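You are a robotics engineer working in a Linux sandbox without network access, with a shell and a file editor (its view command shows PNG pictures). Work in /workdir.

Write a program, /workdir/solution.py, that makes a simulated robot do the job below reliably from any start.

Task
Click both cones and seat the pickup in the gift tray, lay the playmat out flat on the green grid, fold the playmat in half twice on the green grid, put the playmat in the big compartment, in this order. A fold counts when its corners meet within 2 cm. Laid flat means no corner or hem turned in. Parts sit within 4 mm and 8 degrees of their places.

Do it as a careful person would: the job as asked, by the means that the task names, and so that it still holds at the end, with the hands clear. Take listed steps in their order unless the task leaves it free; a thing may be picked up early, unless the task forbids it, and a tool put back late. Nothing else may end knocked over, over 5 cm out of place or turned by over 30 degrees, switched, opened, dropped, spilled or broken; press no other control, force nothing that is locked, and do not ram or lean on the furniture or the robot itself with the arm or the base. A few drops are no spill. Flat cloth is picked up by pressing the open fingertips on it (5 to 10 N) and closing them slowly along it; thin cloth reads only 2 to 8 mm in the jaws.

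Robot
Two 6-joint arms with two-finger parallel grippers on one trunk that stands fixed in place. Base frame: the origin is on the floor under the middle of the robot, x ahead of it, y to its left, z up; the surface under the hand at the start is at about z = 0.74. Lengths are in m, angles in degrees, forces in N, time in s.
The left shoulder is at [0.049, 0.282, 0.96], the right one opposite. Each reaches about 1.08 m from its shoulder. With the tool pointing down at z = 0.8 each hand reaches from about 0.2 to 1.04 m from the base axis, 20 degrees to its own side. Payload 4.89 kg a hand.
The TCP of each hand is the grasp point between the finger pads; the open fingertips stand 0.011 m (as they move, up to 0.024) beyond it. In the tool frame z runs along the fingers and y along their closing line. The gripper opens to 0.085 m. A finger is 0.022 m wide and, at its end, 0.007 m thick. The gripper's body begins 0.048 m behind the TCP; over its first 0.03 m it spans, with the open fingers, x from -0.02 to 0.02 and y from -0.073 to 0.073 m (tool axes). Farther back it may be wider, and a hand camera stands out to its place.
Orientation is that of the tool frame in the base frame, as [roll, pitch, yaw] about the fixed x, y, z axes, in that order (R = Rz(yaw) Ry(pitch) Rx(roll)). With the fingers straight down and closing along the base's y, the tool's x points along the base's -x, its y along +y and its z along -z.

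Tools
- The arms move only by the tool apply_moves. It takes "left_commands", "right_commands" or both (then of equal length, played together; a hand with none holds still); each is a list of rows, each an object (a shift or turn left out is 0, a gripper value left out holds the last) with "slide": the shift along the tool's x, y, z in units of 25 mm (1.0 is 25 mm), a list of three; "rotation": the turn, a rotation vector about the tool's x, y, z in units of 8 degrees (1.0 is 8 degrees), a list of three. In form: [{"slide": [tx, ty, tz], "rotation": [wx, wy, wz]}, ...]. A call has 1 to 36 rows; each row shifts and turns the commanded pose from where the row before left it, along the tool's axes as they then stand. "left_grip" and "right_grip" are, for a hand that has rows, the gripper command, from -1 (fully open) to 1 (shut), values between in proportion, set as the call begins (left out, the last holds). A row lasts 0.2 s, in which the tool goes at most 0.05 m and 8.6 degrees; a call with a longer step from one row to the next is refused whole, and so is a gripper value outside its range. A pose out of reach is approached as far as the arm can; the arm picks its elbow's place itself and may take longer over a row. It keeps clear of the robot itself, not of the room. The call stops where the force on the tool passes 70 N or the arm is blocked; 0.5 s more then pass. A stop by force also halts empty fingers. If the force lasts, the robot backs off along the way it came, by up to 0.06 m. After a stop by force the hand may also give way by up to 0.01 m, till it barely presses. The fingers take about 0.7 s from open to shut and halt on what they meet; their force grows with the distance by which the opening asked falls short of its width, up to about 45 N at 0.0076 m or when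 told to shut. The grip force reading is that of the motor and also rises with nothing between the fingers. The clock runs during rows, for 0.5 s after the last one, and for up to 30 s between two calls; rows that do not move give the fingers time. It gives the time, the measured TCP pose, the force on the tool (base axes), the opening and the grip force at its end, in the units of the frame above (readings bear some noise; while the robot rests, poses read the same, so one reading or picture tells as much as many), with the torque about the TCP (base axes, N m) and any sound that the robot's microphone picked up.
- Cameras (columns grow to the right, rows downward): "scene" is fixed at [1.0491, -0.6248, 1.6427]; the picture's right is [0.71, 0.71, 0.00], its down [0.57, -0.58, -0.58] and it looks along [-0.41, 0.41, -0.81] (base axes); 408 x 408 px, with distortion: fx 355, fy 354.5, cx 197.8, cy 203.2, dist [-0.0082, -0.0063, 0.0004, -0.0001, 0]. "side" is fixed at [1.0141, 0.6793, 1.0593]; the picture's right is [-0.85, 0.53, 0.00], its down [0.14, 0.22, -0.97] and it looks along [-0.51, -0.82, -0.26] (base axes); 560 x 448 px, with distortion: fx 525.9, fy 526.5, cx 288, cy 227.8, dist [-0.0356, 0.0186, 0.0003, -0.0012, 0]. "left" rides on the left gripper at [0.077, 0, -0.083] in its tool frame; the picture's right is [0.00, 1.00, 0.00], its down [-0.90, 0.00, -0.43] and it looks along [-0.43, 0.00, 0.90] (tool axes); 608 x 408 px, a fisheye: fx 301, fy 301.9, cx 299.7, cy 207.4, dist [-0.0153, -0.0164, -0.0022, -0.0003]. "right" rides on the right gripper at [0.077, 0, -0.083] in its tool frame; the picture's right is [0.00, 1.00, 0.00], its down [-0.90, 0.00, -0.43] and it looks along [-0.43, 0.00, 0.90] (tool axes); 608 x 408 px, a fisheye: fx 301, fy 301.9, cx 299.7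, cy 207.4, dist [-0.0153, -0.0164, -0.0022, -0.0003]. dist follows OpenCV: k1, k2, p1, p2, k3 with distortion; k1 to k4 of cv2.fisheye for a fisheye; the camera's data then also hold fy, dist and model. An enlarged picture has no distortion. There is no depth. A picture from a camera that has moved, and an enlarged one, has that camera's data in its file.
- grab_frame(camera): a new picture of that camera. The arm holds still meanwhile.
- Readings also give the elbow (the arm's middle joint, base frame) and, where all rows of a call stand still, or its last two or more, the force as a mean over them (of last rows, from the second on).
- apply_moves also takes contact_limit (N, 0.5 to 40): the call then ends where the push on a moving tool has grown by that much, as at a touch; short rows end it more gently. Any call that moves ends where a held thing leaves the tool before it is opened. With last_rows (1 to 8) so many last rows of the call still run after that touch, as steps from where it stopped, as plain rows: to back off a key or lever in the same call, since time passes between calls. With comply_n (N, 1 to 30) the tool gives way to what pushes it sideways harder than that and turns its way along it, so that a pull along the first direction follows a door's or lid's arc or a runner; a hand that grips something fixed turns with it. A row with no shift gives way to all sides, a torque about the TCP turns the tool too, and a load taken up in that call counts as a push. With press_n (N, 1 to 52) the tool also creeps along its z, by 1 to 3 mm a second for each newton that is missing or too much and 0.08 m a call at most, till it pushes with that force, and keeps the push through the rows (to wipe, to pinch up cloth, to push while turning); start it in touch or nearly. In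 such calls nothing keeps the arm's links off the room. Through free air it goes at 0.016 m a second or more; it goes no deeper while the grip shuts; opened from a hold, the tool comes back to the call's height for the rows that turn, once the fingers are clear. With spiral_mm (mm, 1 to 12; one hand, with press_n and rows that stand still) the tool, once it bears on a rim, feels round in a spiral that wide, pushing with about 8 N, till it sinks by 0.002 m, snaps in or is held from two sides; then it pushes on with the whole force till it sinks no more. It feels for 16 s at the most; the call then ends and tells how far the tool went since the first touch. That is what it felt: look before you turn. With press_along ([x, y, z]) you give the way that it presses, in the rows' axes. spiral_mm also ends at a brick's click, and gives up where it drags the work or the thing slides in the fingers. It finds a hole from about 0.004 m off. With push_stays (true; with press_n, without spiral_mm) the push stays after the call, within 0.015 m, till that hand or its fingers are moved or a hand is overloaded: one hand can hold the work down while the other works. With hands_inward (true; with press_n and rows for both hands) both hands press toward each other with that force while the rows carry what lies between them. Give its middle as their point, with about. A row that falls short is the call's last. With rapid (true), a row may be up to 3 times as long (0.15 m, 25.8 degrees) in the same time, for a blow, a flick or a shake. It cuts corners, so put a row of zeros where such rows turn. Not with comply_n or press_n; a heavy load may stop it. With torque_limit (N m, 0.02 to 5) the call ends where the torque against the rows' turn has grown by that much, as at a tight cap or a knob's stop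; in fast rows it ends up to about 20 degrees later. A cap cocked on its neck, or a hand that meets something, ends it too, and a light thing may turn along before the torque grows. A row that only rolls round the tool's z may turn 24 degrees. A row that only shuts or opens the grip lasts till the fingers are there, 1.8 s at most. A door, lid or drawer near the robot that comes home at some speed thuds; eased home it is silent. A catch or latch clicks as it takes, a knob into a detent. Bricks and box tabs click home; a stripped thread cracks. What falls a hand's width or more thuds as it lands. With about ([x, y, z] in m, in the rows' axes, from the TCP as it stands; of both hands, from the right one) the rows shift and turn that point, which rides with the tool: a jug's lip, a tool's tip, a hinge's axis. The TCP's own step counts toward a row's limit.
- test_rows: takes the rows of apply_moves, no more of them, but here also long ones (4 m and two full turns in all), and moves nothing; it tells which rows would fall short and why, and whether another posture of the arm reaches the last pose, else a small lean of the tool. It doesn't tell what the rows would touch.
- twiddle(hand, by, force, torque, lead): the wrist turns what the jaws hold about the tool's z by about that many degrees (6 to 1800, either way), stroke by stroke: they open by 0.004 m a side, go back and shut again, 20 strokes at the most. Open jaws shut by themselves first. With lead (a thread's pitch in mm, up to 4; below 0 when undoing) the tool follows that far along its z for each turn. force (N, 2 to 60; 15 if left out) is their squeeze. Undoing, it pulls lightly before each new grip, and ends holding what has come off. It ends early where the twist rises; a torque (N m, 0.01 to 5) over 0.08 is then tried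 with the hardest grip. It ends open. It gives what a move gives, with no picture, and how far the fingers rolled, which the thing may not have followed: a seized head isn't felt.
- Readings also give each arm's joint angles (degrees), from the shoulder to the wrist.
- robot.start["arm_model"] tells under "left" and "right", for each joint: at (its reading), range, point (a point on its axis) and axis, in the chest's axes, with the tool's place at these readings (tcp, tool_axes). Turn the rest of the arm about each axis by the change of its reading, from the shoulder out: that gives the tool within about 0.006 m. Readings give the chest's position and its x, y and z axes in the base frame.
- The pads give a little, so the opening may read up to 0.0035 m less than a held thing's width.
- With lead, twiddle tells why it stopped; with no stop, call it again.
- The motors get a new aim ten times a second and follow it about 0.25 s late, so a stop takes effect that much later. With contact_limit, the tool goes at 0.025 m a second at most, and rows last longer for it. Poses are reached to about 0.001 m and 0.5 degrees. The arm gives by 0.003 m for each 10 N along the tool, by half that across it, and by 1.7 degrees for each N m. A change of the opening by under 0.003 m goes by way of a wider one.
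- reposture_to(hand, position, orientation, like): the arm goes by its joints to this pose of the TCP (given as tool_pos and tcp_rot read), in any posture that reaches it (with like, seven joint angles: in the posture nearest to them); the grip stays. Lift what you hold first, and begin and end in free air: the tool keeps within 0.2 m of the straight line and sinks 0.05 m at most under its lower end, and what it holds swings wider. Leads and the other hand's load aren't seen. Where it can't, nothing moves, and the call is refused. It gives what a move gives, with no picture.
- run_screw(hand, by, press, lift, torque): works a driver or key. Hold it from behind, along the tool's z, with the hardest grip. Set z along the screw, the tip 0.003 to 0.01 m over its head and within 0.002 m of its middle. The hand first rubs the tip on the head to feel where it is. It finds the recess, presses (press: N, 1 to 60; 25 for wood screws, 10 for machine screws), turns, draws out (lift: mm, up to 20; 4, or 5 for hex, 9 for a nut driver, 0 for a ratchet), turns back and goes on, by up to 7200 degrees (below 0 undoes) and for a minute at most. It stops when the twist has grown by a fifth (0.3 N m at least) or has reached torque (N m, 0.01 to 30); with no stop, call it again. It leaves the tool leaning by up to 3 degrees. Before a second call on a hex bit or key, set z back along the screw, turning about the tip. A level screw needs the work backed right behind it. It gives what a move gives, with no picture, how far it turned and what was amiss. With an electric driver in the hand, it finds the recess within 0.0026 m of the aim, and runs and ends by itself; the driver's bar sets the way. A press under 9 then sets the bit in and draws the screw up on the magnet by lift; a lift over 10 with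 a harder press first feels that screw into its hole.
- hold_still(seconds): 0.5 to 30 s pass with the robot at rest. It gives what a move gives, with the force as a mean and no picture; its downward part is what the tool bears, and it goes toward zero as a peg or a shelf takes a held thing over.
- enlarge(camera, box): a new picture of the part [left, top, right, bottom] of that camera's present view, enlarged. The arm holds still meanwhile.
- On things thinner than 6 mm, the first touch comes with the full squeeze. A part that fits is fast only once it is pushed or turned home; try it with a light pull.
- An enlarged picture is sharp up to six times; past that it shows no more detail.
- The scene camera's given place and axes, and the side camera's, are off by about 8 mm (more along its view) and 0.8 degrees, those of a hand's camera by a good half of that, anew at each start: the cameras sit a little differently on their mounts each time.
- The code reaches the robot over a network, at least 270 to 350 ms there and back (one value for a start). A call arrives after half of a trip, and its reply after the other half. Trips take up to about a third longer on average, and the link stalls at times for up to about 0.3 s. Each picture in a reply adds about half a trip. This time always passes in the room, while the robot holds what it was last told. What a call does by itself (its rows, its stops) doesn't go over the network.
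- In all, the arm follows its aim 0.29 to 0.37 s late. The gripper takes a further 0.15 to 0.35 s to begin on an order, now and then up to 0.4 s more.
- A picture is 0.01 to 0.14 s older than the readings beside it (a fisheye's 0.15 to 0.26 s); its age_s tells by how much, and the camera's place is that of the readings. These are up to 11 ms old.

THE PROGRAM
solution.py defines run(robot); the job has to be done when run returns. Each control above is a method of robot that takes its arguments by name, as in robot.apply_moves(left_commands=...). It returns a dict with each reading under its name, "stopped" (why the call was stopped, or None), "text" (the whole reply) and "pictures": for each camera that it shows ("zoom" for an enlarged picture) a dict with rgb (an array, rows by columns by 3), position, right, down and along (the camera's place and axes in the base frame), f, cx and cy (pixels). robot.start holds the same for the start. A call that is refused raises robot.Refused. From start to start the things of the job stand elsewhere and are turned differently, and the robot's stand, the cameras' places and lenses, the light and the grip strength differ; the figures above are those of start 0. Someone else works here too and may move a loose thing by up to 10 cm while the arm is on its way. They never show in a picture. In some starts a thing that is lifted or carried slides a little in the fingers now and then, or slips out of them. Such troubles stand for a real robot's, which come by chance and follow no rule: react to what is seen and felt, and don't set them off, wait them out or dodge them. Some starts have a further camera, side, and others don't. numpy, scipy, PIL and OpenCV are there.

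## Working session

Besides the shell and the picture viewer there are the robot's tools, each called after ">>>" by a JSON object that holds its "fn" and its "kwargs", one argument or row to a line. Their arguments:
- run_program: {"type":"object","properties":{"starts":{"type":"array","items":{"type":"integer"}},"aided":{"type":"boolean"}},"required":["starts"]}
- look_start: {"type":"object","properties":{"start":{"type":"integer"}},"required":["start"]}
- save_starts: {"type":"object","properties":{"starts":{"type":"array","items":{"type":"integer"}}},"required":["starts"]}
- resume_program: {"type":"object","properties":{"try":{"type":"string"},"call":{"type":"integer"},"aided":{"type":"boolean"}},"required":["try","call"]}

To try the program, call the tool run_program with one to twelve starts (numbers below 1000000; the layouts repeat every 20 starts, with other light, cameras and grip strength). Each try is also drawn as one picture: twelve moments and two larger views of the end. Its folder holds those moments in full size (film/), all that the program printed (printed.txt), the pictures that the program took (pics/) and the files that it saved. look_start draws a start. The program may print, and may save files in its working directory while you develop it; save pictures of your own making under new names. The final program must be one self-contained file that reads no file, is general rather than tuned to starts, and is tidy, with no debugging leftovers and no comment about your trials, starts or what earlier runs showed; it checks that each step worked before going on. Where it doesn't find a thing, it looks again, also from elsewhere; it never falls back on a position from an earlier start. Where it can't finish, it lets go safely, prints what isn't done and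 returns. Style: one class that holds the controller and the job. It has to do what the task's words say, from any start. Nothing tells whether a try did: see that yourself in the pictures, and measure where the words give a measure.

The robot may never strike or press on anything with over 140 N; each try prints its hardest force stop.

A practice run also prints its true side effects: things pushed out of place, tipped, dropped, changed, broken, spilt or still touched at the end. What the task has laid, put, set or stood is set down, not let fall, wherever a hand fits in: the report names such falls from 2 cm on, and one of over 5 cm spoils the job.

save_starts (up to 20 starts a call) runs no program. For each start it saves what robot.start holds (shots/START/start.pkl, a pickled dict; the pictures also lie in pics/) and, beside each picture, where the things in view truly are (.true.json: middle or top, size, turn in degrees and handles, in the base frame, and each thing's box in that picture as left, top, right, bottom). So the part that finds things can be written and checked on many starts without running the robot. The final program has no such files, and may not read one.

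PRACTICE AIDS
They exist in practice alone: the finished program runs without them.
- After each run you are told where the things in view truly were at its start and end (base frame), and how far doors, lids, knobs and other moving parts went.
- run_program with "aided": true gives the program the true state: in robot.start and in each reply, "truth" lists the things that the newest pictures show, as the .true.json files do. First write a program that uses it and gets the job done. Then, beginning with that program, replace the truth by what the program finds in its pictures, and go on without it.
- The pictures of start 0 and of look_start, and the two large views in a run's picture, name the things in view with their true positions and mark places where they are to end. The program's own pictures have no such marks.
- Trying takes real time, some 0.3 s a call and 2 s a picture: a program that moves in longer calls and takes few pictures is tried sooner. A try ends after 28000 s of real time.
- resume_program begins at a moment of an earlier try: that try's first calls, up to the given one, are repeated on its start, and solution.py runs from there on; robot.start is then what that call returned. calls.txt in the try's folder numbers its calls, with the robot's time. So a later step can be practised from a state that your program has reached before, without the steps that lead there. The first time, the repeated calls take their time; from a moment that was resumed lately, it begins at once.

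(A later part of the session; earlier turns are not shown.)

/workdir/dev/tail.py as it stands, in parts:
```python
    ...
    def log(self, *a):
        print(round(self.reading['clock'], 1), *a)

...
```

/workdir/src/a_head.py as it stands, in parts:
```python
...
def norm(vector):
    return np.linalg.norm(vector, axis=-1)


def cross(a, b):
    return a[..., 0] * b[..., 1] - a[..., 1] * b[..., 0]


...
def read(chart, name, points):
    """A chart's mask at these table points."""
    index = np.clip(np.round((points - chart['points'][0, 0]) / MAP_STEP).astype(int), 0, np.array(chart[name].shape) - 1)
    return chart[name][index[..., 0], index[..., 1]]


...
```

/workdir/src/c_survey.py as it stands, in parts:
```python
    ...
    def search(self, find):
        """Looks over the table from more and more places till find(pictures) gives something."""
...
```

```bash
cd /workdir; for s in 22 23 24 26 27 29 33 36 38 39; do echo "=== $s"; awk '/flat TRUE/{p=1} p' runs/040_start$s/log.txt | grep -E "TRUE|TOP|bows|fold plan|pinched |GIVE|FAILED|regripped right|END|STOW|rub " | sed -E 's/call [0-9]+ pic [0-9]+ //; s/np.float64//g; s/\[[-0-9., e]*\] F \[[-0-9., ]*\]//' | grep -v -E "_pinched TRUE|_regripped TRUE" | cut -c1-125 | uniq -f2; done
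```

```text
=== 22
487.6 flat TRUE [[782, 6, 1], [432, -13, 11], [423, -304, 1], [782, -290, 2]] 1.0
487.6 bows [181.   1.] [(0.0105), (-0.004)]
487.6 fold plan 180 90 (-0.01, 0, (179.28014254563777))
508.1 pinched left  w 0.002 gf 33.4 []
508.1 pinched right  w 0.0022 gf 31.6 []
514.7 13_hang TRUE [[732, -253, 32], [695, -237, 6], [412, -243, 19], [435, -254, 18]] 0.09
520.0 14_laid TRUE [[732, -200, 1], [698, -225, 1], [410, -211, 9], [435, -215, 6]] 0.54
524.7 15_free TRUE [[732, -200, 1], [698, -225, 1], [410, -211, 10], [435, -215, 6]] 0.54
533.5 fold1 TRUE [[732, -200, 1], [698, -225, 1], [410, -211, 10], [435, -214, 6]] 0.54
TOP ['A', 'D']
533.5 fold plan 183 180 (-0.01, 0, (180.0))
555.1 pinched left  w 0.0023 gf 12.3 []
555.1 pinched right  w 0.0028 gf 36.9 []
559.3 18_hang TRUE [[691, -186, 8], [686, -205, 41], [666, -166, 21], [663, -167, 42]] 0.1
563.9 19_laid TRUE [[649, -195, 1], [613, -215, 1], [624, -168, 1], [590, -168, 1]] 0.29
575.0 fold2 TRUE [[649, -195, 1], [613, -215, 1], [624, -169, 1], [591, -169, 1]] 0.3
593.1 regripped right  w 0.0034 gf 13.2 []
597.9 23_carried TRUE [[610, -152, 79], [587, -171, 90], [599, -132, 93], [584, -124, 101]] 0.12
608.7 24_laid TRUE [[737, -438, 5], [753, -484, 5], [727, -455, 5], [707, -496, 5]] 0.25
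613.0 25_free TRUE [[738, -438, 5], [753, -484, 5], [727, -455, 5], [707, -496, 5]] 0.26
STOW True
633.7 end TRUE [[736, -377, 5], [752, -421, 5], [727, -390, 5], [707, -432, 5]] 0.27
END gaps {'AB': 47, 'AC': 16, 'AD': 62, 'BC': 40, 'BD': 46, 'CD': 47} in tray [[-0.088, 0.088], [-0.052, 0.117], [-0.073, 0.0
=== 23
295.1 flat TRUE [[872, 118, 1], [519, 97, 3], [538, -197, 1], [894, -177, 2]] 0.98
295.1 bows [183.   3.] [(0.007), (-0.0025)]
295.1 fold plan 184 90 (-0.01, 0, (188.05234866112016))
315.0 pinched left  w 0.0022 gf 19.4 []
315.0 pinched right  w 0.0024 gf 21.0 []
321.6 11_hang TRUE [[825, -131, 35], [804, -130, 4], [511, -137, 21], [528, -152, 19]] 0.11
326.7 12_laid TRUE [[826, -101, 1], [805, -130, 1], [510, -111, 1], [528, -114, 4]] 0.52
331.4 13_free TRUE [[826, -102, 1], [805, -130, 1], [510, -111, 1], [528, -114, 4]] 0.53
TOP ['A', 'D']
339.9 rub [[[0.809, -0.085], [0.788, -0.113]], [[0.545, -0.097], [0.527, -0.094]]] {'left': array([-87.,   0.,   0.]), 'right
358.5 aligned TRUE [[810, -125, 1], [787, -151, 1], [495, -106, 1], [513, -110, 4]] 0.53
358.5 fold plan 177 180 (-0.01, 8, (180.0))
377.6 pinched left  w 0.0022 gf 29.6 []
377.6 pinched right  w 0.0039 gf 29.8 []
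381.9 17_hang TRUE [[786, -79, 15], [781, -96, 23], [765, -83, 2], [762, -78, 25]] 0.09
386.4 18_laid TRUE [[741, -94, 2], [728, -106, 1], [743, -89, 1], [709, -88, 1]] 0.24
398.6 fold2 TRUE [[732, -88, 2], [717, -99, 1], [735, -83, 1], [701, -79, 1]] 0.27
411.8 regripped right  w 0.0033 gf 30.6 []
416.4 22_carried TRUE [[712, -41, 88], [705, -30, 89], [711, -17, 87], [699, -12, 108]] 0.11
427.1 23_laid TRUE [[762, -536, 5], [763, -526, 5], [774, -517, 5], [753, -488, 5]] 0.25
STOW True
454.7 end TRUE [[762, -414, 5], [763, -406, 5], [774, -397, 5], [754, -368, 5]] 0.26
END gaps {'AB': 8, 'AC': 21, 'AD': 47, 'BC': 14, 'BD': 39, 'CD': 35} in tray [[-0.072, 0.1], [-0.07, 0.092], [-0.079, 0.081],
=== 24
379.2 flat TRUE [[788, 107, 1], [457, 120, 11], [439, -164, 1], [794, -187, 2]] 0.95
379.2 bows [177.  -3.] [(0.0075), (0.0025)]
379.2 fold plan 179 90 (-0.01, 0, (178.45949219972897))
393.7 pinched left  w 0.0021 gf 36.3 []
393.7 pinched right  w 0.0026 gf 38.9 []
400.1 13_hang TRUE [[718, -142, 32], [708, -127, 28], [422, -151, 18], [423, -160, 19]] 0.1
405.3 14_laid TRUE [[717, -103, 7], [702, -95, 1], [420, -114, 2], [421, -116, 3]] 0.5
TOP ['A', 'D']
417.9 rub [[[0.7, -0.086], [0.685, -0.078]], [[0.438, -0.099], [0.437, -0.097]]] {'left': array([-87.,   0.,   0.]), 'right':
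435.9 aligned TRUE [[716, -100, 6], [699, -94, 1], [419, -112, 2], [420, -114, 3]] 0.5
435.9 fold plan 184 180 (-0.01, 0, (180.0))
457.1 pinched left  w 0.0022 gf 10.3 []
457.1 pinched right  w 0.0036 gf 24.4 []
461.1 19_hang TRUE [[698, -91, 23], [672, -80, 24], [661, -86, 16], [660, -79, 19]] 0.11
465.5 20_laid TRUE [[637, -95, 9], [629, -82, 1], [633, -82, 5], [621, -80, 1]] 0.25
476.2 fold2 TRUE [[636, -95, 9], [628, -81, 1], [632, -82, 5], [620, -79, 1]] 0.27
489.1 regripped right  w 0.0027 gf 38.7 []
493.7 24_carried TRUE [[606, -53, 83], [594, -29, 85], [600, -23, 80], [593, -5, 87]] 0.12
504.4 25_laid TRUE [[719, -543, 9], [711, -517, 5], [717, -509, 5], [691, -496, 5]] 0.27
STOW True
518.3 end TRUE [[716, -544, 9], [710, -518, 5], [716, -509, 5], [691, -496, 5]] 0.28
END gaps {'AB': 27, 'AC': 35, 'AD': 54, 'BC': 11, 'BD': 29, 'CD': 28} in tray [[-0.066, 0.116], [-0.075, 0.09], [-0.084, 0.08
=== 26
307.9 flat TRUE [[849, 75, 1], [497, 51, 15], [496, -239, 1], [854, -223, 2]] 1.0
307.9 bows [181.   1.] [(0.0085), (-0.005)]
307.9 fold plan 181 90 (-0.01, 0, (180.0))
322.7 pinched left  w 0.0022 gf 28.7 []
322.7 pinched right  w 0.0025 gf 25.5 []
329.1 12_hang TRUE [[772, -197, 20], [755, -188, 22], [470, -189, 18], [474, -206, 19]] 0.09
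334.2 13_laid TRUE [[771, -166, 2], [747, -148, 1], [465, -163, 1], [472, -166, 5]] 0.51
349.7 fold1 TRUE [[771, -166, 2], [747, -148, 1], [465, -163, 1], [472, -165, 5]] 0.51
TOP ['A', 'D']
349.7 fold plan 183 180 (-0.01, 0, (180.0))
371.0 pinched left  w 0.0022 gf 6.4 []
371.0 pinched right  w 0.0028 gf 8.4 []
375.1 17_hang TRUE [[724, -154, 15], [706, -69, 1], [624, 40, 1], [713, -126, 14]] 0.16
379.5 18_laid TRUE [[670, -168, 1], [704, -58, 1], [618, 43, 1], [671, -132, 1]] 0.33
390.1 fold2 TRUE [[665, -169, 1], [704, -56, 1], [617, 44, 1], [668, -131, 2]] 0.34
403.4 regripped right  w 0.002 gf 28.7 []
407.6 22_carried TRUE [[637, -102, 67], [694, -75, 18], [721, -55, 1], [613, -64, 61]] 0.14
417.0 23_laid TRUE [[729, -516, 21], [785, -535, 5], [811, -444, 5], [758, -494, 9]] 0.24
421.2 24_free TRUE [[730, -517, 18], [785, -535, 5], [811, -444, 5], [759, -494, 5]] 0.24
STOW True
444.3 end TRUE [[728, -288, 17], [783, -306, 5], [809, -215, 5], [756, -265, 6]] 0.24
END gaps {'AB': 59, 'AC': 110, 'AD': 38, 'BC': 95, 'BD': 49, 'CD': 73} in tray [[0.06, -0.009], [0.117, 0.003], [0.092, 0.095
=== 27
387.6 flat TRUE [[777, 16, 21], [446, 35, 17], [416, -253, 1], [774, -258, 2]] 0.96
387.6 bows [177.  -3.] [(0.004), (-0.004)]
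387.6 fold plan 176 90 (-0.01, 0, (172.26758531131645))
403.1 pinched left  w 0.0026 gf 36.6 []
403.1 pinched right  w 0.0024 gf 30.3 []
410.2 19_hang TRUE [[746, -321, 40], [764, -281, 32], [472, -288, 18], [483, -306, 18]] 0.12
415.5 20_laid TRUE [[739, -251, 28], [764, -252, 1], [469, -262, 3], [479, -264, 4]] 0.49
420.2 21_free TRUE [[737, -251, 27], [764, -252, 1], [469, -262, 3], [479, -265, 4]] 0.5
428.8 fold1 TRUE [[734, -251, 26], [764, -252, 1], [469, -262, 3], [479, -265, 4]] 0.51
TOP ['A', 'D']
428.8 fold plan 181 180 (-0.01, 8, (180.0))
451.5 pinched left  w 0.002 gf 41.4 []
451.5 pinched right  w 0.0033 gf 29.0 []
455.7 24_hang TRUE [[764, -239, 27], [735, -244, 10], [706, -237, 15], [708, -243, 33]] 0.13
460.2 25_laid TRUE [[655, -252, 25], [686, -259, 1], [658, -223, 1], [634, -242, 1]] 0.27
472.3 fold2 TRUE [[658, -252, 26], [685, -259, 1], [657, -224, 1], [632, -242, 1]] 0.29
486.4 regripped right  w 0.002 gf 41.9 []
490.8 29_carried TRUE [[654, -227, 93], [680, -159, 1], [683, -111, 1], [603, -181, 61]] 0.12
500.2 30_laid TRUE [[706, -582, 23], [758, -429, 19], [697, -400, 5], [710, -517, 5]] 0.26
504.4 31_free TRUE [[707, -581, 23], [757, -429, 18], [697, -400, 5], [710, -517, 5]] 0.26
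STOW True
528.5 end TRUE [[711, -390, 24], [758, -241, 18], [697, -212, 5], [711, -330, 5]] 0.27
END gaps {'AB': 156, 'AC': 180, 'AD': 63, 'BC': 69, 'BD': 101, 'CD': 119} in tray [[0.053, -0.025], [0.149, 0.098], [0.102, 0
=== 29
421.7 flat TRUE [[708, 98, 1], [361, 59, 17], [369, -231, 1], [724, -198, 1]] 1.0
421.7 bows [185.   5.] [(0.009), (-0.004)]
421.7 fold plan 182 90 (-0.01, 0, (180.0))
443.3 pinched left  w 0.0021 gf 17.3 []
443.3 pinched right  w 0.0024 gf 18.8 []
449.9 21_hang TRUE [[671, -196, 18], [654, -179, 28], [365, -188, 18], [379, -194, 18]] 0.09
455.2 22_laid TRUE [[670, -166, 1], [648, -146, 1], [363, -162, 2], [372, -165, 2]] 0.51
460.0 23_free TRUE [[670, -166, 1], [648, -147, 1], [363, -162, 2], [372, -166, 2]] 0.51
TOP ['A', 'D']
471.8 rub [[[0.653, -0.149], [0.631, -0.13]], [[0.389, -0.149], [0.38, -0.145]]] {'left': array([-90.,   0.,   0.]), 'right':
490.8 aligned TRUE [[659, -156, 1], [637, -139, 1], [356, -160, 2], [365, -163, 2]] 0.52
490.8 fold plan 182 180 (-0.01, 0, (180.0))
509.0 pinched left  w 0.0034 gf 4.5 []
509.0 pinched right  w 0.0041 gf 19.4 []
513.4 27_hang TRUE [[638, -140, 6], [620, -130, 23], [607, -143, 13], [611, -145, 31]] 0.1
518.1 28_laid TRUE [[602, -143, 1], [579, -127, 3], [585, -136, 1], [564, -139, 1]] 0.26
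529.4 fold2 TRUE [[600, -144, 1], [577, -127, 3], [583, -136, 1], [561, -139, 1]] 0.27
543.1 regripped right  w 0.0082 gf 19.9 []
547.5 32_carried TRUE [[496, -111, 84], [530, -95, 88], [532, -96, 68], [493, -68, 93]] 0.09
557.7 33_laid TRUE [[676, -576, 5], [695, -555, 11], [690, -529, 5], [632, -551, 8]] 0.23
562.0 34_free TRUE [[676, -576, 5], [696, -556, 11], [690, -529, 5], [632, -551, 8]] 0.24
STOW True
572.5 end TRUE [[676, -576, 5], [696, -556, 11], [690, -529, 5], [631, -552, 8]] 0.24
END gaps {'AB': 29, 'AC': 49, 'AD': 51, 'BC': 28, 'BD': 65, 'CD': 63} in tray [[-0.027, 0.095], [-0.055, 0.091], [-0.066, 0.0
=== 33
347.3 flat TRUE [[779, -18, 1], [428, -51, 17], [436, -342, 3], [792, -314, 4]] 1.0
347.3 bows [185.   5.] [(0.0075), (-0.0045)]
347.3 fold plan 183 90 (-0.01, 0, (180.0))
366.8 pinched left  w 0.0021 gf 39.0 []
366.8 pinched right  w 0.0019 gf 39.0 []
373.8 12_hang TRUE [[730, -295, 37], [699, -280, 9], [410, -286, 19], [434, -304, 19]] 0.1
378.9 13_laid TRUE [[730, -253, 3], [702, -276, 1], [408, -260, 1], [432, -264, 6]] 0.53
383.3 14_free TRUE [[730, -253, 3], [702, -276, 1], [408, -260, 1], [432, -264, 6]] 0.54
394.8 fold1 TRUE [[730, -253, 3], [702, -276, 1], [408, -260, 1], [432, -264, 7]] 0.54
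TOP ['A', 'D']
394.8 fold plan 183 180 (-0.01, 8, (180.0))
412.4 pinched left  w 0.0034 gf 17.2 []
412.4 pinched right  w 0.0022 gf 39.2 []
416.5 17_hang TRUE [[711, -228, 17], [698, -249, 34], [640, -230, 8], [640, -233, 36]] 0.16
421.0 18_laid TRUE [[645, -246, 1], [620, -263, 1], [604, -232, 1], [599, -229, 1]] 0.25
433.2 fold2 TRUE [[649, -246, 1], [621, -262, 1], [606, -230, 1], [599, -228, 1]] 0.27
451.4 regripped right  w 0.0061 gf 18.0 []
455.3 22_carried TRUE [[592, -259, 93], [572, -260, 113], [573, -248, 97], [564, -227, 90]] 0.1
464.3 23_laid TRUE [[741, -661, 5], [717, -660, 5], [729, -646, 5], [726, -621, 5]] 0.24
468.3 24_free TRUE [[743, -662, 6], [719, -661, 5], [731, -647, 5], [726, -621, 5]] 0.26
STOW True
489.7 end TRUE [[740, -590, 9], [719, -591, 5], [735, -577, 5], [728, -551, 5]] 0.27
END gaps {'AB': 21, 'AC': 14, 'AD': 41, 'BC': 21, 'BD': 41, 'CD': 27} in tray [[0.089, 0.093], [0.096, 0.074], [0.078, 0.084]
=== 36
403.9 flat TRUE [[908, 70, 1], [555, 55, 10], [546, -235, 1], [891, -167, 1]] 0.92
403.9 bows [182.   2.] [(0.0095), (-0.003)]
403.9 fold plan 178 90 (-0.01, 0, (176.3824338934246))
425.6 pinched left  w 0.0024 gf 17.2 []
425.6 pinched right  w 0.01 gf 22.6 []
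432.2 17_hang TRUE [[746, -138, 12], [735, -132, 21], [451, -144, 29], [495, -149, 36]] 0.1
437.5 18_laid TRUE [[747, -121, 1], [742, -112, 1], [448, -102, 10], [504, -100, 4]] 0.49
442.2 19_free TRUE [[747, -121, 1], [742, -112, 1], [449, -102, 10], [504, -99, 5]] 0.51
450.9 fold1 TRUE [[746, -121, 1], [742, -112, 1], [449, -101, 11], [505, -97, 5]] 0.51
TOP ['A', 'D']
450.9 fold plan 175 180 (-0.01, 0, (170.71297232981))
472.7 pinched left  w 0.0031 gf 5.0 []
472.7 pinched right  w 0.0034 gf 7.0 []
477.1 22_hang TRUE [[740, -99, 26], [728, -84, 28], [716, -110, 19], [722, -84, 29]] 0.11
481.7 23_laid TRUE [[687, -98, 1], [684, -87, 1], [681, -107, 1], [670, -92, 1]] 0.24
493.1 fold2 TRUE [[687, -98, 1], [684, -87, 1], [681, -107, 1], [670, -92, 2]] 0.26
506.5 regripped right  w 0.0047 gf 22.7 []
510.5 27_carried TRUE [[636, -90, 85], [629, -72, 77], [611, -91, 74], [615, -82, 68]] 0.1
519.7 28_laid TRUE [[733, -512, 9], [739, -491, 6], [740, -515, 5], [730, -494, 5]] 0.24
524.0 29_free TRUE [[734, -513, 8], [740, -492, 5], [740, -515, 5], [730, -495, 5]] 0.26
STOW True
548.8 end TRUE [[729, -303, 9], [736, -281, 7], [737, -304, 5], [731, -282, 5]] 0.26
END gaps {'AB': 23, 'AC': 9, 'AD': 21, 'BC': 23, 'BD': 5, 'CD': 23} in tray [[-0.054, 0.117], [-0.065, 0.097], [-0.062, 0.12]
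=== 38
430.3 flat TRUE [[793, -23, 1], [449, -12, 11], [436, -294, 1], [782, -257, 1]] 0.88
430.3 bows [179.  -1.] [(0.006), (-0.004)]
430.3 fold plan 179 90 (-0.01, 0, (177.02128645041716))
446.8 pinched left  w 0.0021 gf 35.8 []
446.8 pinched right  w 0.0023 gf 40.9 []
453.3 17_hang TRUE [[654, -250, 32], [626, -240, 7], [346, -258, 33], [379, -262, 41]] 0.1
458.7 18_laid TRUE [[658, -200, 1], [632, -224, 1], [343, -196, 11], [381, -203, 1]] 0.49
463.3 19_free TRUE [[658, -200, 1], [632, -224, 1], [343, -196, 11], [381, -203, 1]] 0.5
472.0 fold1 TRUE [[658, -200, 1], [632, -224, 1], [343, -196, 11], [381, -202, 1]] 0.5
TOP ['A', 'D']
472.0 rub [[[0.641, -0.183], [0.615, -0.207]], [[0.398, -0.185], [0.36, -0.179]]] {'left': array([-90.,   0.,   0.]), 'right'
490.9 aligned TRUE [[629, -226, 1], [597, -245, 1], [311, -184, 11], [333, -196, 1]] 0.51
490.9 fold plan 172 180 (-0.01, 0, (180.0))
512.3 pinched left  w 0.0036 gf 12.3 []
512.3 pinched right  w 0.0041 gf 24.6 []
516.8 23_hang TRUE [[645, -175, 5], [628, -195, 32], [609, -190, 6], [617, -187, 39]] 0.12
521.3 24_laid TRUE [[597, -178, 1], [570, -198, 1], [592, -183, 1], [528, -176, 2]] 0.25
532.8 fold2 TRUE [[596, -180, 1], [569, -199, 1], [593, -183, 1], [528, -176, 2]] 0.26
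550.5 regripped right  w 0.0058 gf 19.6 []
554.5 28_carried TRUE [[552, -190, 79], [538, -193, 85], [519, -183, 46], [521, -183, 86]] 0.1
563.4 29_laid TRUE [[686, -554, 15], [682, -556, 6], [690, -546, 5], [637, -547, 6]] 0.23
567.5 30_free TRUE [[688, -554, 15], [683, -556, 6], [691, -546, 5], [638, -547, 6]] 0.24
STOW True
577.1 end TRUE [[686, -557, 13], [681, -559, 5], [691, -546, 5], [638, -547, 6]] 0.24
END gaps {'AB': 10, 'AC': 14, 'AD': 50, 'BC': 16, 'BD': 45, 'CD': 53} in tray [[0.071, 0.101], [0.071, 0.096], [0.061, 0.108]
=== 39
318.0 flat TRUE [[866, 30, 3], [522, 26, 15], [516, -263, 1], [872, -264, 1]] 0.97
318.0 bows [180.  -0.] [(0.0095), (-0.0015)]
318.0 fold plan 180 90 (-0.01, 0, (179.7801490195942))
337.7 pinched left  w 0.0026 gf 21.5 []
337.7 pinched right  w 0.0025 gf 20.9 []
344.6 12_hang TRUE [[829, -247, 43], [808, -227, 27], [523, -250, 16], [533, -252, 18]] 0.09
349.7 13_laid TRUE [[827, -195, 6], [814, -201, 1], [520, -209, 4], [530, -215, 4]] 0.49
354.1 14_free TRUE [[827, -195, 7], [814, -202, 1], [520, -209, 3], [530, -215, 4]] 0.51
362.6 fold1 TRUE [[833, -190, 4], [815, -202, 1], [524, -207, 4], [535, -212, 4]] 0.52
TOP ['A', 'D']
362.6 rub [[[0.816, -0.173], [0.798, -0.185]], [[0.552, -0.195], [0.541, -0.19]]] {'left': array([-85.,  -7.,  -9.]), 'right'
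381.2 aligned TRUE [[821, -201, 4], [804, -212, 1], [513, -201, 4], [524, -206, 4]] 0.52
381.2 fold plan 182 180 (-0.01, 8, (180.0))
399.6 pinched left  w 0.0038 gf 21.0 []
399.6 pinched right  w 0.0043 gf 20.8 []
403.7 18_hang TRUE [[784, -211, 19], [766, -205, 27], [766, -177, 1], [755, -189, 24]] 0.09
408.1 19_laid TRUE [[730, -212, 2], [704, -198, 1], [742, -170, 1], [709, -189, 1]] 0.26
418.6 fold2 TRUE [[729, -213, 1], [703, -198, 1], [742, -171, 1], [708, -190, 1]] 0.28
436.2 regripped right  w 0.0043 gf 5.2 []
440.0 23_carried TRUE [[676, -208, 82], [659, -187, 94], [669, -181, 45], [659, -179, 58]] 0.09
449.0 24_laid TRUE [[806, -610, 13], [791, -579, 5], [831, -570, 5], [789, -578, 5]] 0.25
453.8 25_free TRUE [[806, -611, 12], [791, -579, 6], [831, -571, 5], [789, -578, 5]] 0.25
STOW True
463.8 end TRUE [[800, -612, 11], [787, -579, 5], [831, -570, 5], [790, -577, 5]] 0.26
END gaps {'AB': 36, 'AC': 53, 'AD': 37, 'BC': 45, 'BD': 4, 'CD': 42} in tray [[-0.057, 0.134], [-0.048, 0.1], [-0.093, 0.096]
```

```bash
cd /workdir; cat > dev/a40.py <<'EOF'
import re,sys,ast,numpy as np
np.set_printoptions(suppress=True,linewidth=200)
for run in sys.argv[1:]:
  for s in (20,22,23,24,26,27,28,29,33,36,38,39):
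    L=open(f'/workdir/runs/{run}_start{s}/log.txt').read().splitlines()
    last=None; pin={}
    for l in L:
        m=re.search(r'(\S+) TRUE (\[\[.*\]\])',l)
        p=re.search(r'pinched (left|right) (\[.*?\]) F .* w (\S+) gf (\S+)',l)
        if p: pin[p.group(1)]=(np.array(ast.literal_eval(p.group(2))),float(p.group(3)),float(p.group(4)))
        if m:
            c=np.array(ast.literal_eval(m.group(2)),float)
            if m.group(1) in('scan','flat'): last=c
            if m.group(1).endswith('_hang') and last is not None:
                out=[]
                for h,(a,b) in (('left',(0,1)),('right',(3,2))):
                    q=pin[h][0][:2]*1000; d=(last[a]-last[b])[:2]; n=np.linalg.norm(d); d/=n
                    out.append(f"{h} len {n:.0f} toAD {(last[a][:2]-q)@d:.0f} toBC {(q-last[b][:2])@d:.0f} inset {abs(np.cross(d,q-last[b][:2])):.0f} w {pin[h][1]*1000:.1f} z {c[a][2]:.0f}/{c[b][2]:.0f}")
                print(run,s,'Bz',last[1][2],' | '.join(out)); last=None
                break
EOF
python3 dev/a40.py 039 040 2>/dev/null; ls runs/040_start23/ | grep x_
```

```text
039 23 Bz 6.0 left len 308 toAD 155 toBC 153 inset 39 w 2.4 z 1/38 | right len 350 toAD 174 toBC 176 inset 6 w 2.3 z 19/12
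039 24 Bz 11.0 left len 351 toAD 176 toBC 175 inset 30 w 2.0 z 19/24 | right len 357 toAD 177 toBC 180 inset 8 w 2.4 z 16/14
039 26 Bz 13.0 left len 333 toAD 170 toBC 163 inset 26 w 2.5 z 17/21 | right len 323 toAD 163 toBC 160 inset 14 w 2.7 z 4/30
039 27 Bz 17.0 left len 340 toAD 173 toBC 167 inset 28 w 1.9 z 28/25 | right len 355 toAD 175 toBC 180 inset 8 w 2.3 z 19/15
039 29 Bz 13.0 left len 346 toAD 174 toBC 172 inset 18 w 2.3 z 29/14 | right len 325 toAD 163 toBC 162 inset 18 w 2.4 z 32/2
039 33 Bz 1.0 left len 325 toAD 165 toBC 160 inset 16 w 2.6 z 54/14 | right len 343 toAD 170 toBC 173 inset 16 w 2.4 z 35/19
039 36 Bz 2.0 left len 330 toAD 166 toBC 164 inset 37 w 2.6 z 1/35 | right len 359 toAD 180 toBC 180 inset 10 w 2.4 z 17/13
040 22 Bz 11.0 left len 351 toAD 176 toBC 175 inset 30 w 2.0 z 32/6 | right len 359 toAD 175 toBC 184 inset 15 w 2.2 z 18/19
040 23 Bz 3.0 left len 354 toAD 173 toBC 180 inset 36 w 2.2 z 35/4 | right len 357 toAD 176 toBC 181 inset 20 w 2.4 z 19/21
040 24 Bz 11.0 left len 331 toAD 165 toBC 167 inset 35 w 2.1 z 32/28 | right len 356 toAD 176 toBC 180 inset 18 w 2.6 z 19/18
040 26 Bz 15.0 left len 353 toAD 178 toBC 175 inset 30 w 2.2 z 20/22 | right len 358 toAD 178 toBC 181 inset 15 w 2.5 z 19/18
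040 27 Bz 17.0 left len 332 toAD 162 toBC 170 inset 26 w 2.6 z 40/32 | right len 358 toAD 176 toBC 182 inset 14 w 2.4 z 18/18
040 29 Bz 17.0 left len 349 toAD 177 toBC 173 inset 30 w 2.1 z 18/28 | right len 357 toAD 176 toBC 181 inset 18 w 2.4 z 18/18
040 33 Bz 17.0 left len 353 toAD 177 toBC 176 inset 31 w 2.1 z 37/9 | right len 357 toAD 175 toBC 182 inset 18 w 1.9 z 19/19
040 36 Bz 10.0 left len 353 toAD 178 toBC 175 inset 35 w 2.4 z 12/21 | right len 352 toAD 167 toBC 185 inset 10 w 10.0 z 36/29
040 38 Bz 11.0 left len 344 toAD 171 toBC 173 inset 39 w 2.1 z 32/7 | right len 348 toAD 167 toBC 181 inset 12 w 2.3 z 41/33
040 39 Bz 15.0 left len 344 toAD 171 toBC 173 inset 32 w 2.6 z 43/27 | right len 356 toAD 175 toBC 181 inset 17 w 2.5 z 18/16
x_01_scan.png
x_02_scan.png
x_03_over.png
x_04_landed.png
x_05_opened.png
x_06_free.png
x_07_scan.png
x_08_scan.png
x_09_scan.png
x_10_pinched.png
x_11_hang.png
x_12_laid.png
x_13_free.png
x_14_edge0.png
x_14_edge1.png
x_14_edge2.png
x_14_fold1.png
x_15_aligned.png
x_15_edge0.png
x_15_edge1.png
x_15_edge2.png
x_16_pinched.png
x_17_hang.png
x_18_laid.png
x_19_standing.png
x_20_fold2.png
x_21_regripped.png
x_22_carried.png
x_23_laid.png
x_24_free.png
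x_99_end.png
```

```bash
cd /workdir; cat dev/crop.py; python3 dev/crop.py view/a.png 3 560 runs/040_start23/x_09_scan.png runs/040_start23/x_10_pinched.png runs/040_start23/x_11_hang.png runs/040_start23/x_12_laid.png runs/040_start23/x_14_fold1.png runs/040_start23/x_14_edge2.png
```

```text
import sys,cv2,numpy as np
out,cols,size=sys.argv[1],int(sys.argv[2]),int(sys.argv[3])
tiles=[]
for f in sys.argv[4:]:
    im=cv2.imread(f)
    if im is None: im=np.zeros((size,size,3),np.uint8)
    elif im.shape[:2]!=(608,608):
        m=(im[...,2]>250)&(im[...,1]<5)&(im[...,0]<5)
        if m.any():
            v,u=np.nonzero(m); cv,cu=(v.min()+v.max())//2,(u.min()+u.max())//2; r=max(np.ptp(v),np.ptp(u))//2+18
            im=cv2.copyMakeBorder(im,r,r,r,r,0)[cv:cv+2*r,cu:cu+2*r]
    im=cv2.resize(im,(size,size),interpolation=cv2.INTER_AREA if im.shape[0]>size else cv2.INTER_CUBIC)
    cv2.putText(im,f.split('start')[-1].replace('/x_',' ')[:-4],(2,11),0,0.4,(255,0,255))
    tiles.append(im)
while len(tiles)%cols: tiles.append(tiles[0]*0)
cv2.imwrite(out,np.vstack([np.hstack(tiles[i:i+cols]) for i in range(0,len(tiles),cols)]))
```

View /workdir/view/a.png

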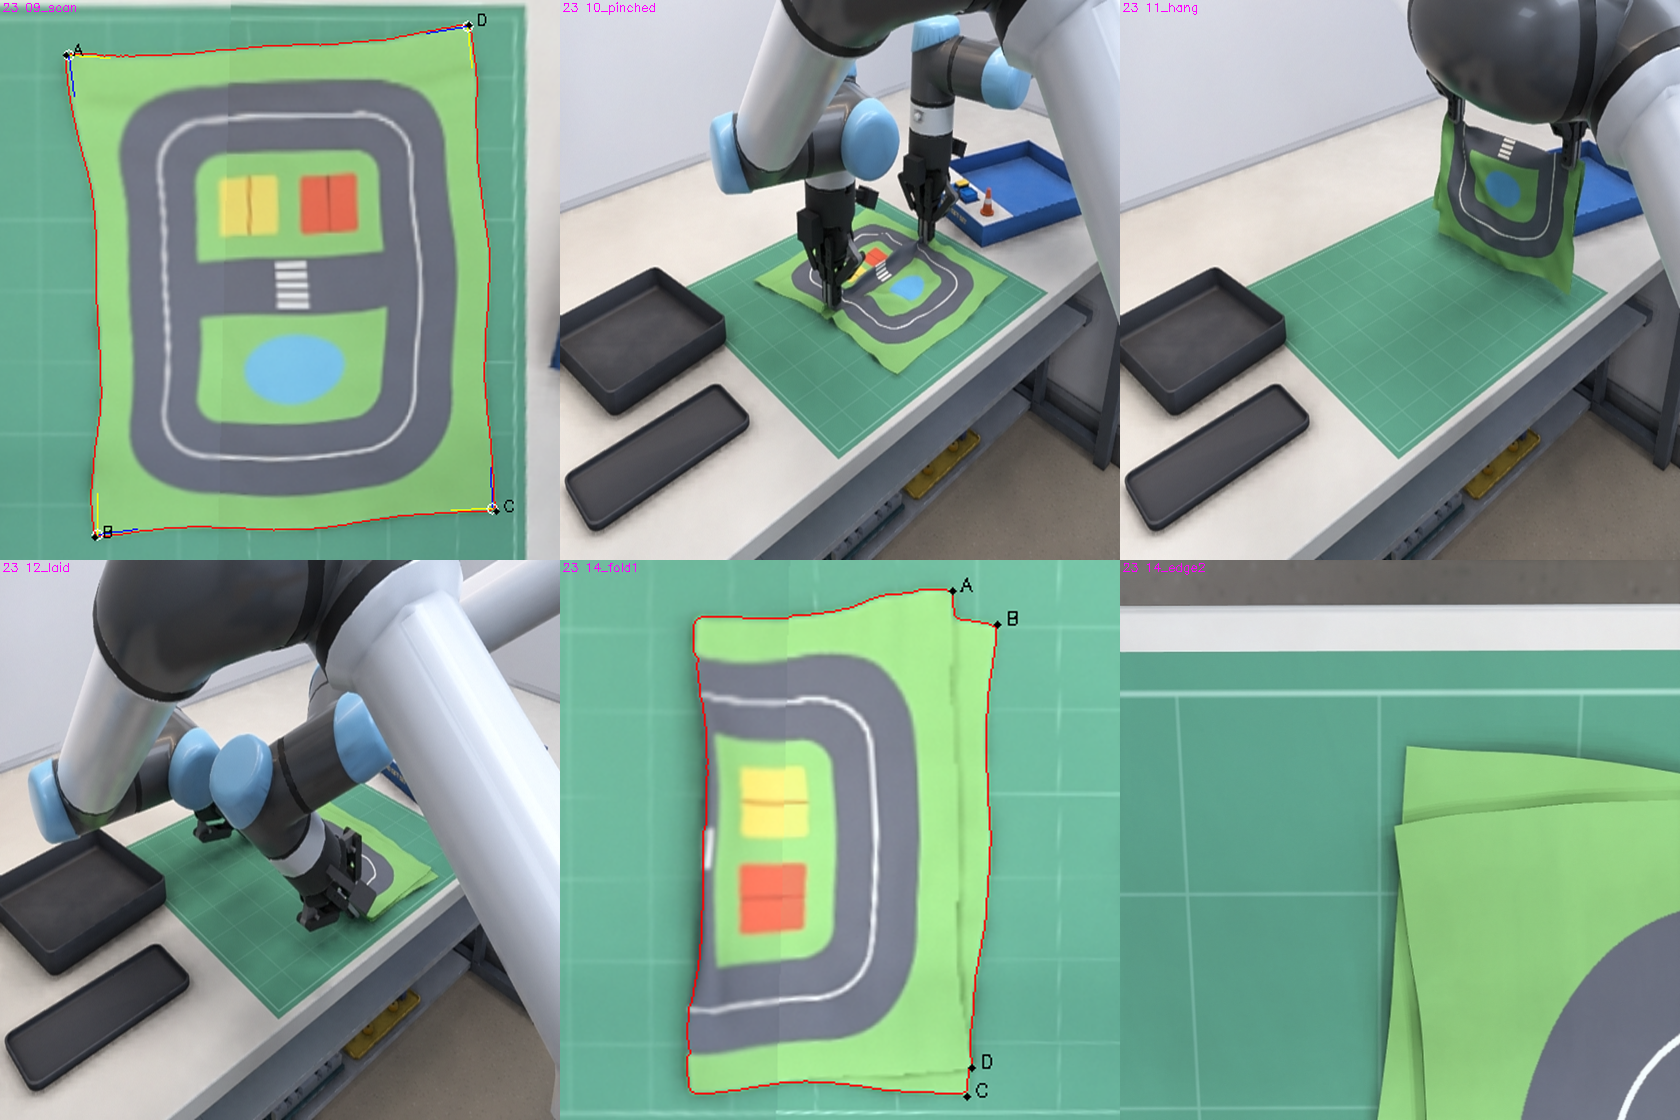

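```bash
cd /workdir; cat > dev/a41.py <<'EOF'
import re,sys,ast,numpy as np
np.set_printoptions(suppress=True,linewidth=200)
for s in (22,23,24,26,27,29,33,36,38,39):
    L=open(f'/workdir/runs/040_start{s}/log.txt').read().splitlines()
    seq=[(m.group(1),np.array(ast.literal_eval(m.group(2)),float)) for l in L for m in [re.search(r'(\S+) TRUE (\[\[.*\]\])',l)] if m]
    out=[]
    for k,(t,c) in enumerate(seq):
        if t.endswith('_pinched'):
            d=c-seq[k-1][1]
            out.append(' '.join(f"{'ABCD'[i]}({d[i,0]:.0f},{d[i,1]:.0f})" for i in range(4))+'  hangz '+str(seq[k+1][1][:,2].astype(int).tolist()))
    print(s,' || '.join(out))
EOF
python3 dev/a41.py; python3 dev/crop.py view/a.png 4 420 runs/040_start{22,23,24,26,29,33,39,20}/x_07_scan.png
```

```text
22 A(-24,4) B(17,-3) C(20,-3) D(-14,3)  hangz [32, 6, 19, 18] || A(-14,5) B(-18,1) C(25,13) D(20,15)  hangz [8, 41, 21, 42]
23 A(-26,8) B(15,-4) C(21,-6) D(-13,7)  hangz [35, 4, 21, 19] || A(-23,-3) B(-23,1) C(32,-3) D(34,1)  hangz [15, 23, 2, 25]
24 A(-15,5) B(14,-4) C(18,-11) D(-13,2)  hangz [32, 28, 18, 19] || A(-18,-6) B(-16,-4) C(22,-3) D(24,-1)  hangz [23, 24, 16, 19]
26 A(-15,-1) B(19,1) C(19,0) D(-14,-1)  hangz [20, 22, 18, 19] || A(-24,4) B(-20,1) C(16,7) D(19,8)  hangz [15, 1, 1, 14]
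27 A(-15,-3) B(20,1) C(19,-1) D(-14,-3)  hangz [40, 32, 18, 18] || A(-23,-7) B(-13,-7) C(19,-1) D(23,0)  hangz [27, 10, 15, 33]
29 A(-16,-1) B(20,3) C(19,2) D(-14,-1)  hangz [18, 28, 18, 18] || A(-19,4) B(-13,6) C(18,5) D(19,6)  hangz [6, 23, 13, 31]
33 A(-25,4) B(14,-3) C(21,-3) D(-14,4)  hangz [37, 9, 19, 19] || A(-24,-7) B(-24,-5) C(27,4) D(29,9)  hangz [17, 34, 8, 36]
36 A(-12,-10) B(19,-1) C(18,-3) D(-22,-9)  hangz [12, 21, 29, 36] || A(-18,0) B(-18,0) C(31,-16) D(30,-6)  hangz [26, 28, 19, 29]
38 A(-23,8) B(10,-12) C(27,-18) D(-14,6)  hangz [32, 7, 33, 41] || A(-21,2) B(-22,3) C(18,-3) D(18,1)  hangz [5, 32, 6, 39]
39 A(-25,9) B(23,-2) C(18,-4) D(-14,7)  hangz [43, 27, 16, 18] || A(-26,-5) B(-27,-3) C(11,9) D(14,10)  hangz [19, 27, 1, 24][ WARN:0@0.056] global loadsave.cpp:275 findDecoder imread_('runs/040_start29/x_07_scan.png'): can't open/read file: check file path/integrity
```

View /workdir/view/a.png

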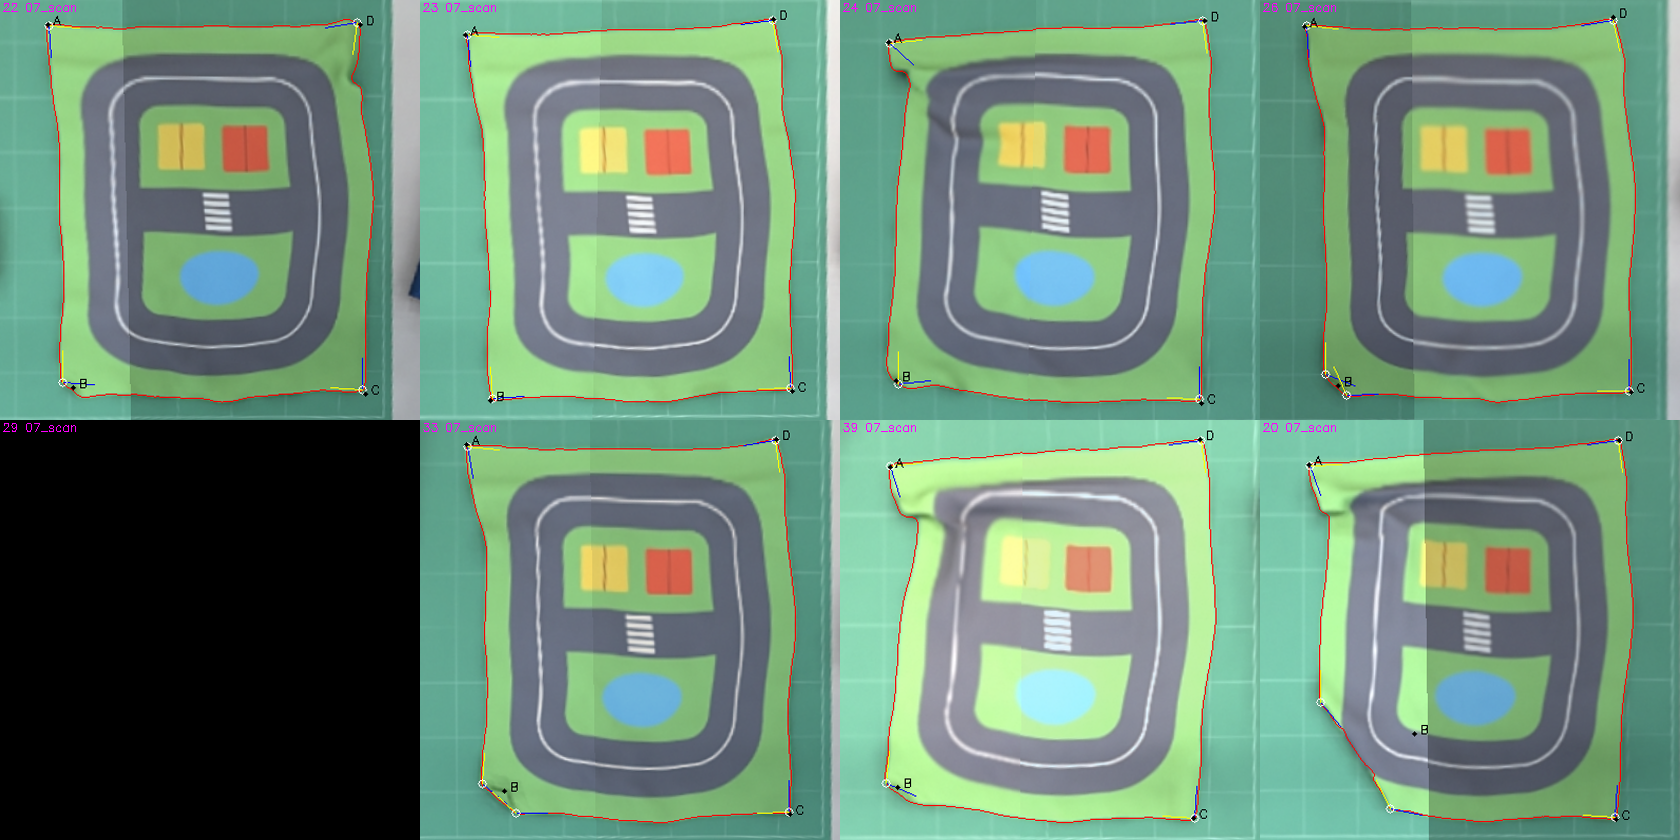

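```bash
cd /workdir; for s in 20 22 23 24 26 27 28 29 33 36 38 39; do echo $s $(grep -E "^STATE (rigid|scan0|scan1|scan2|fold1|fold2)|^wall" runs/040_start$s/log.txt | awk '{if ($1=="STATE") printf "%s c%s t%d w%s; ", $2,$4,$6,$8; else print $0}'); done; for s in 20 22 23 24 26 27 28 29 33 36 38 39; do grep -h -E "fold1 TRUE" runs/038_start$s/log.txt | sed -E 's/call [0-9]+ pic [0-9]+ //' | head -1; done
```

```text
20 rigid c71 t126 w146; scan0 c94 t180 w248; scan1 c102 t199 w279; scan2 c124 t243 w402; wall 523 Tue Dec 22 20:05:07 2026
22 rigid c132 t298 w307; scan0 c155 t353 w409; scan1 c163 t371 w438; scan2 c185 t420 w553; fold1 c237 t533 w744; fold2 c259 t575 w851; wall 963 Tue Dec 22 20:12:29 2026
23 rigid c67 t113 w136; scan0 c90 t166 w233; scan1 c98 t183 w263; scan2 c120 t232 w389; fold1 c171 t339 w584; fold2 c204 t398 w709; wall 823 Tue Dec 22 20:09:29 2026
24 rigid c120 t225 w256; scan0 c137 t261 w330; scan1 c145 t278 w360; scan2 c167 t319 w467; fold1 c219 t417 w631; fold2 c252 t476 w771; wall 857 Tue Dec 22 20:10:42 2026
26 rigid c72 t121 w144; scan0 c95 t171 w226; scan1 c103 t188 w255; scan2 c125 t231 w364; fold1 c184 t349 w584; fold2 c206 t390 w686; wall 783 Tue Dec 22 20:08:49 2026
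27 rigid c80 t144 w172; scan0 c103 t198 w272; scan1 c111 t216 w308; scan2 c133 t259 w429; fold1 c215 t428 w754; fold2 c237 t472 w870; wall 966 Tue Dec 22 20:11:52 2026
28 rigid c81 t139 w165; scan0 c104 t190 w256; scan1 c112 t208 w289; scan2 c134 t249 w404; wall 504 Tue Dec 22 20:04:48 2026
29 rigid c78 t152 w175; scan0 c95 t191 w252; scan1 c103 t209 w287; scan2 c111 t227 w317; scan10 c203 t421 w699; fold1 c223 t471 w812; fold2 c256 t529 w963; wall 1064 Tue Dec 22 20:13:32 2026
33 rigid c81 t145 w170; scan0 c104 t199 w275; scan1 c112 t216 w307; scan2 c134 t264 w429; fold1 c193 t394 w663; fold2 c215 t433 w770; wall 877 Tue Dec 22 20:10:24 2026
36 rigid c79 t142 w163; scan0 c103 t203 w271; scan1 c111 t222 w305; scan2 c119 t240 w336; scan10 c197 t403 w615; fold1 c217 t450 w726; fold2 c239 t493 w824; wall 920 Tue Dec 22 20:11:44 2026
38 rigid c81 t154 w182; scan0 c98 t190 w263; scan1 c106 t208 w300; scan2 c114 t224 w323; scan10 c207 t430 w686; fold1 c227 t472 w784; fold2 c260 t532 w929; wall 1050 Tue Dec 22 20:13:17 2026
39 rigid c95 t170 w195; scan0 c112 t207 w276; scan1 c120 t224 w310; scan2 c142 t272 w436; fold1 c186 t362 w597; fold2 c219 t418 w726; wall 818 Tue Dec 22 20:10:01 2026
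```

```bash
cd /workdir; python3 dev/crop.py view/a.png 4 420 runs/040_start{23,26,33,20}/x_01_scan.png runs/040_start{23,26,33,20}/x_02_scan.png runs/040_start{36,38,29,27}/x_02_scan.png
```

```text
(no output)
```

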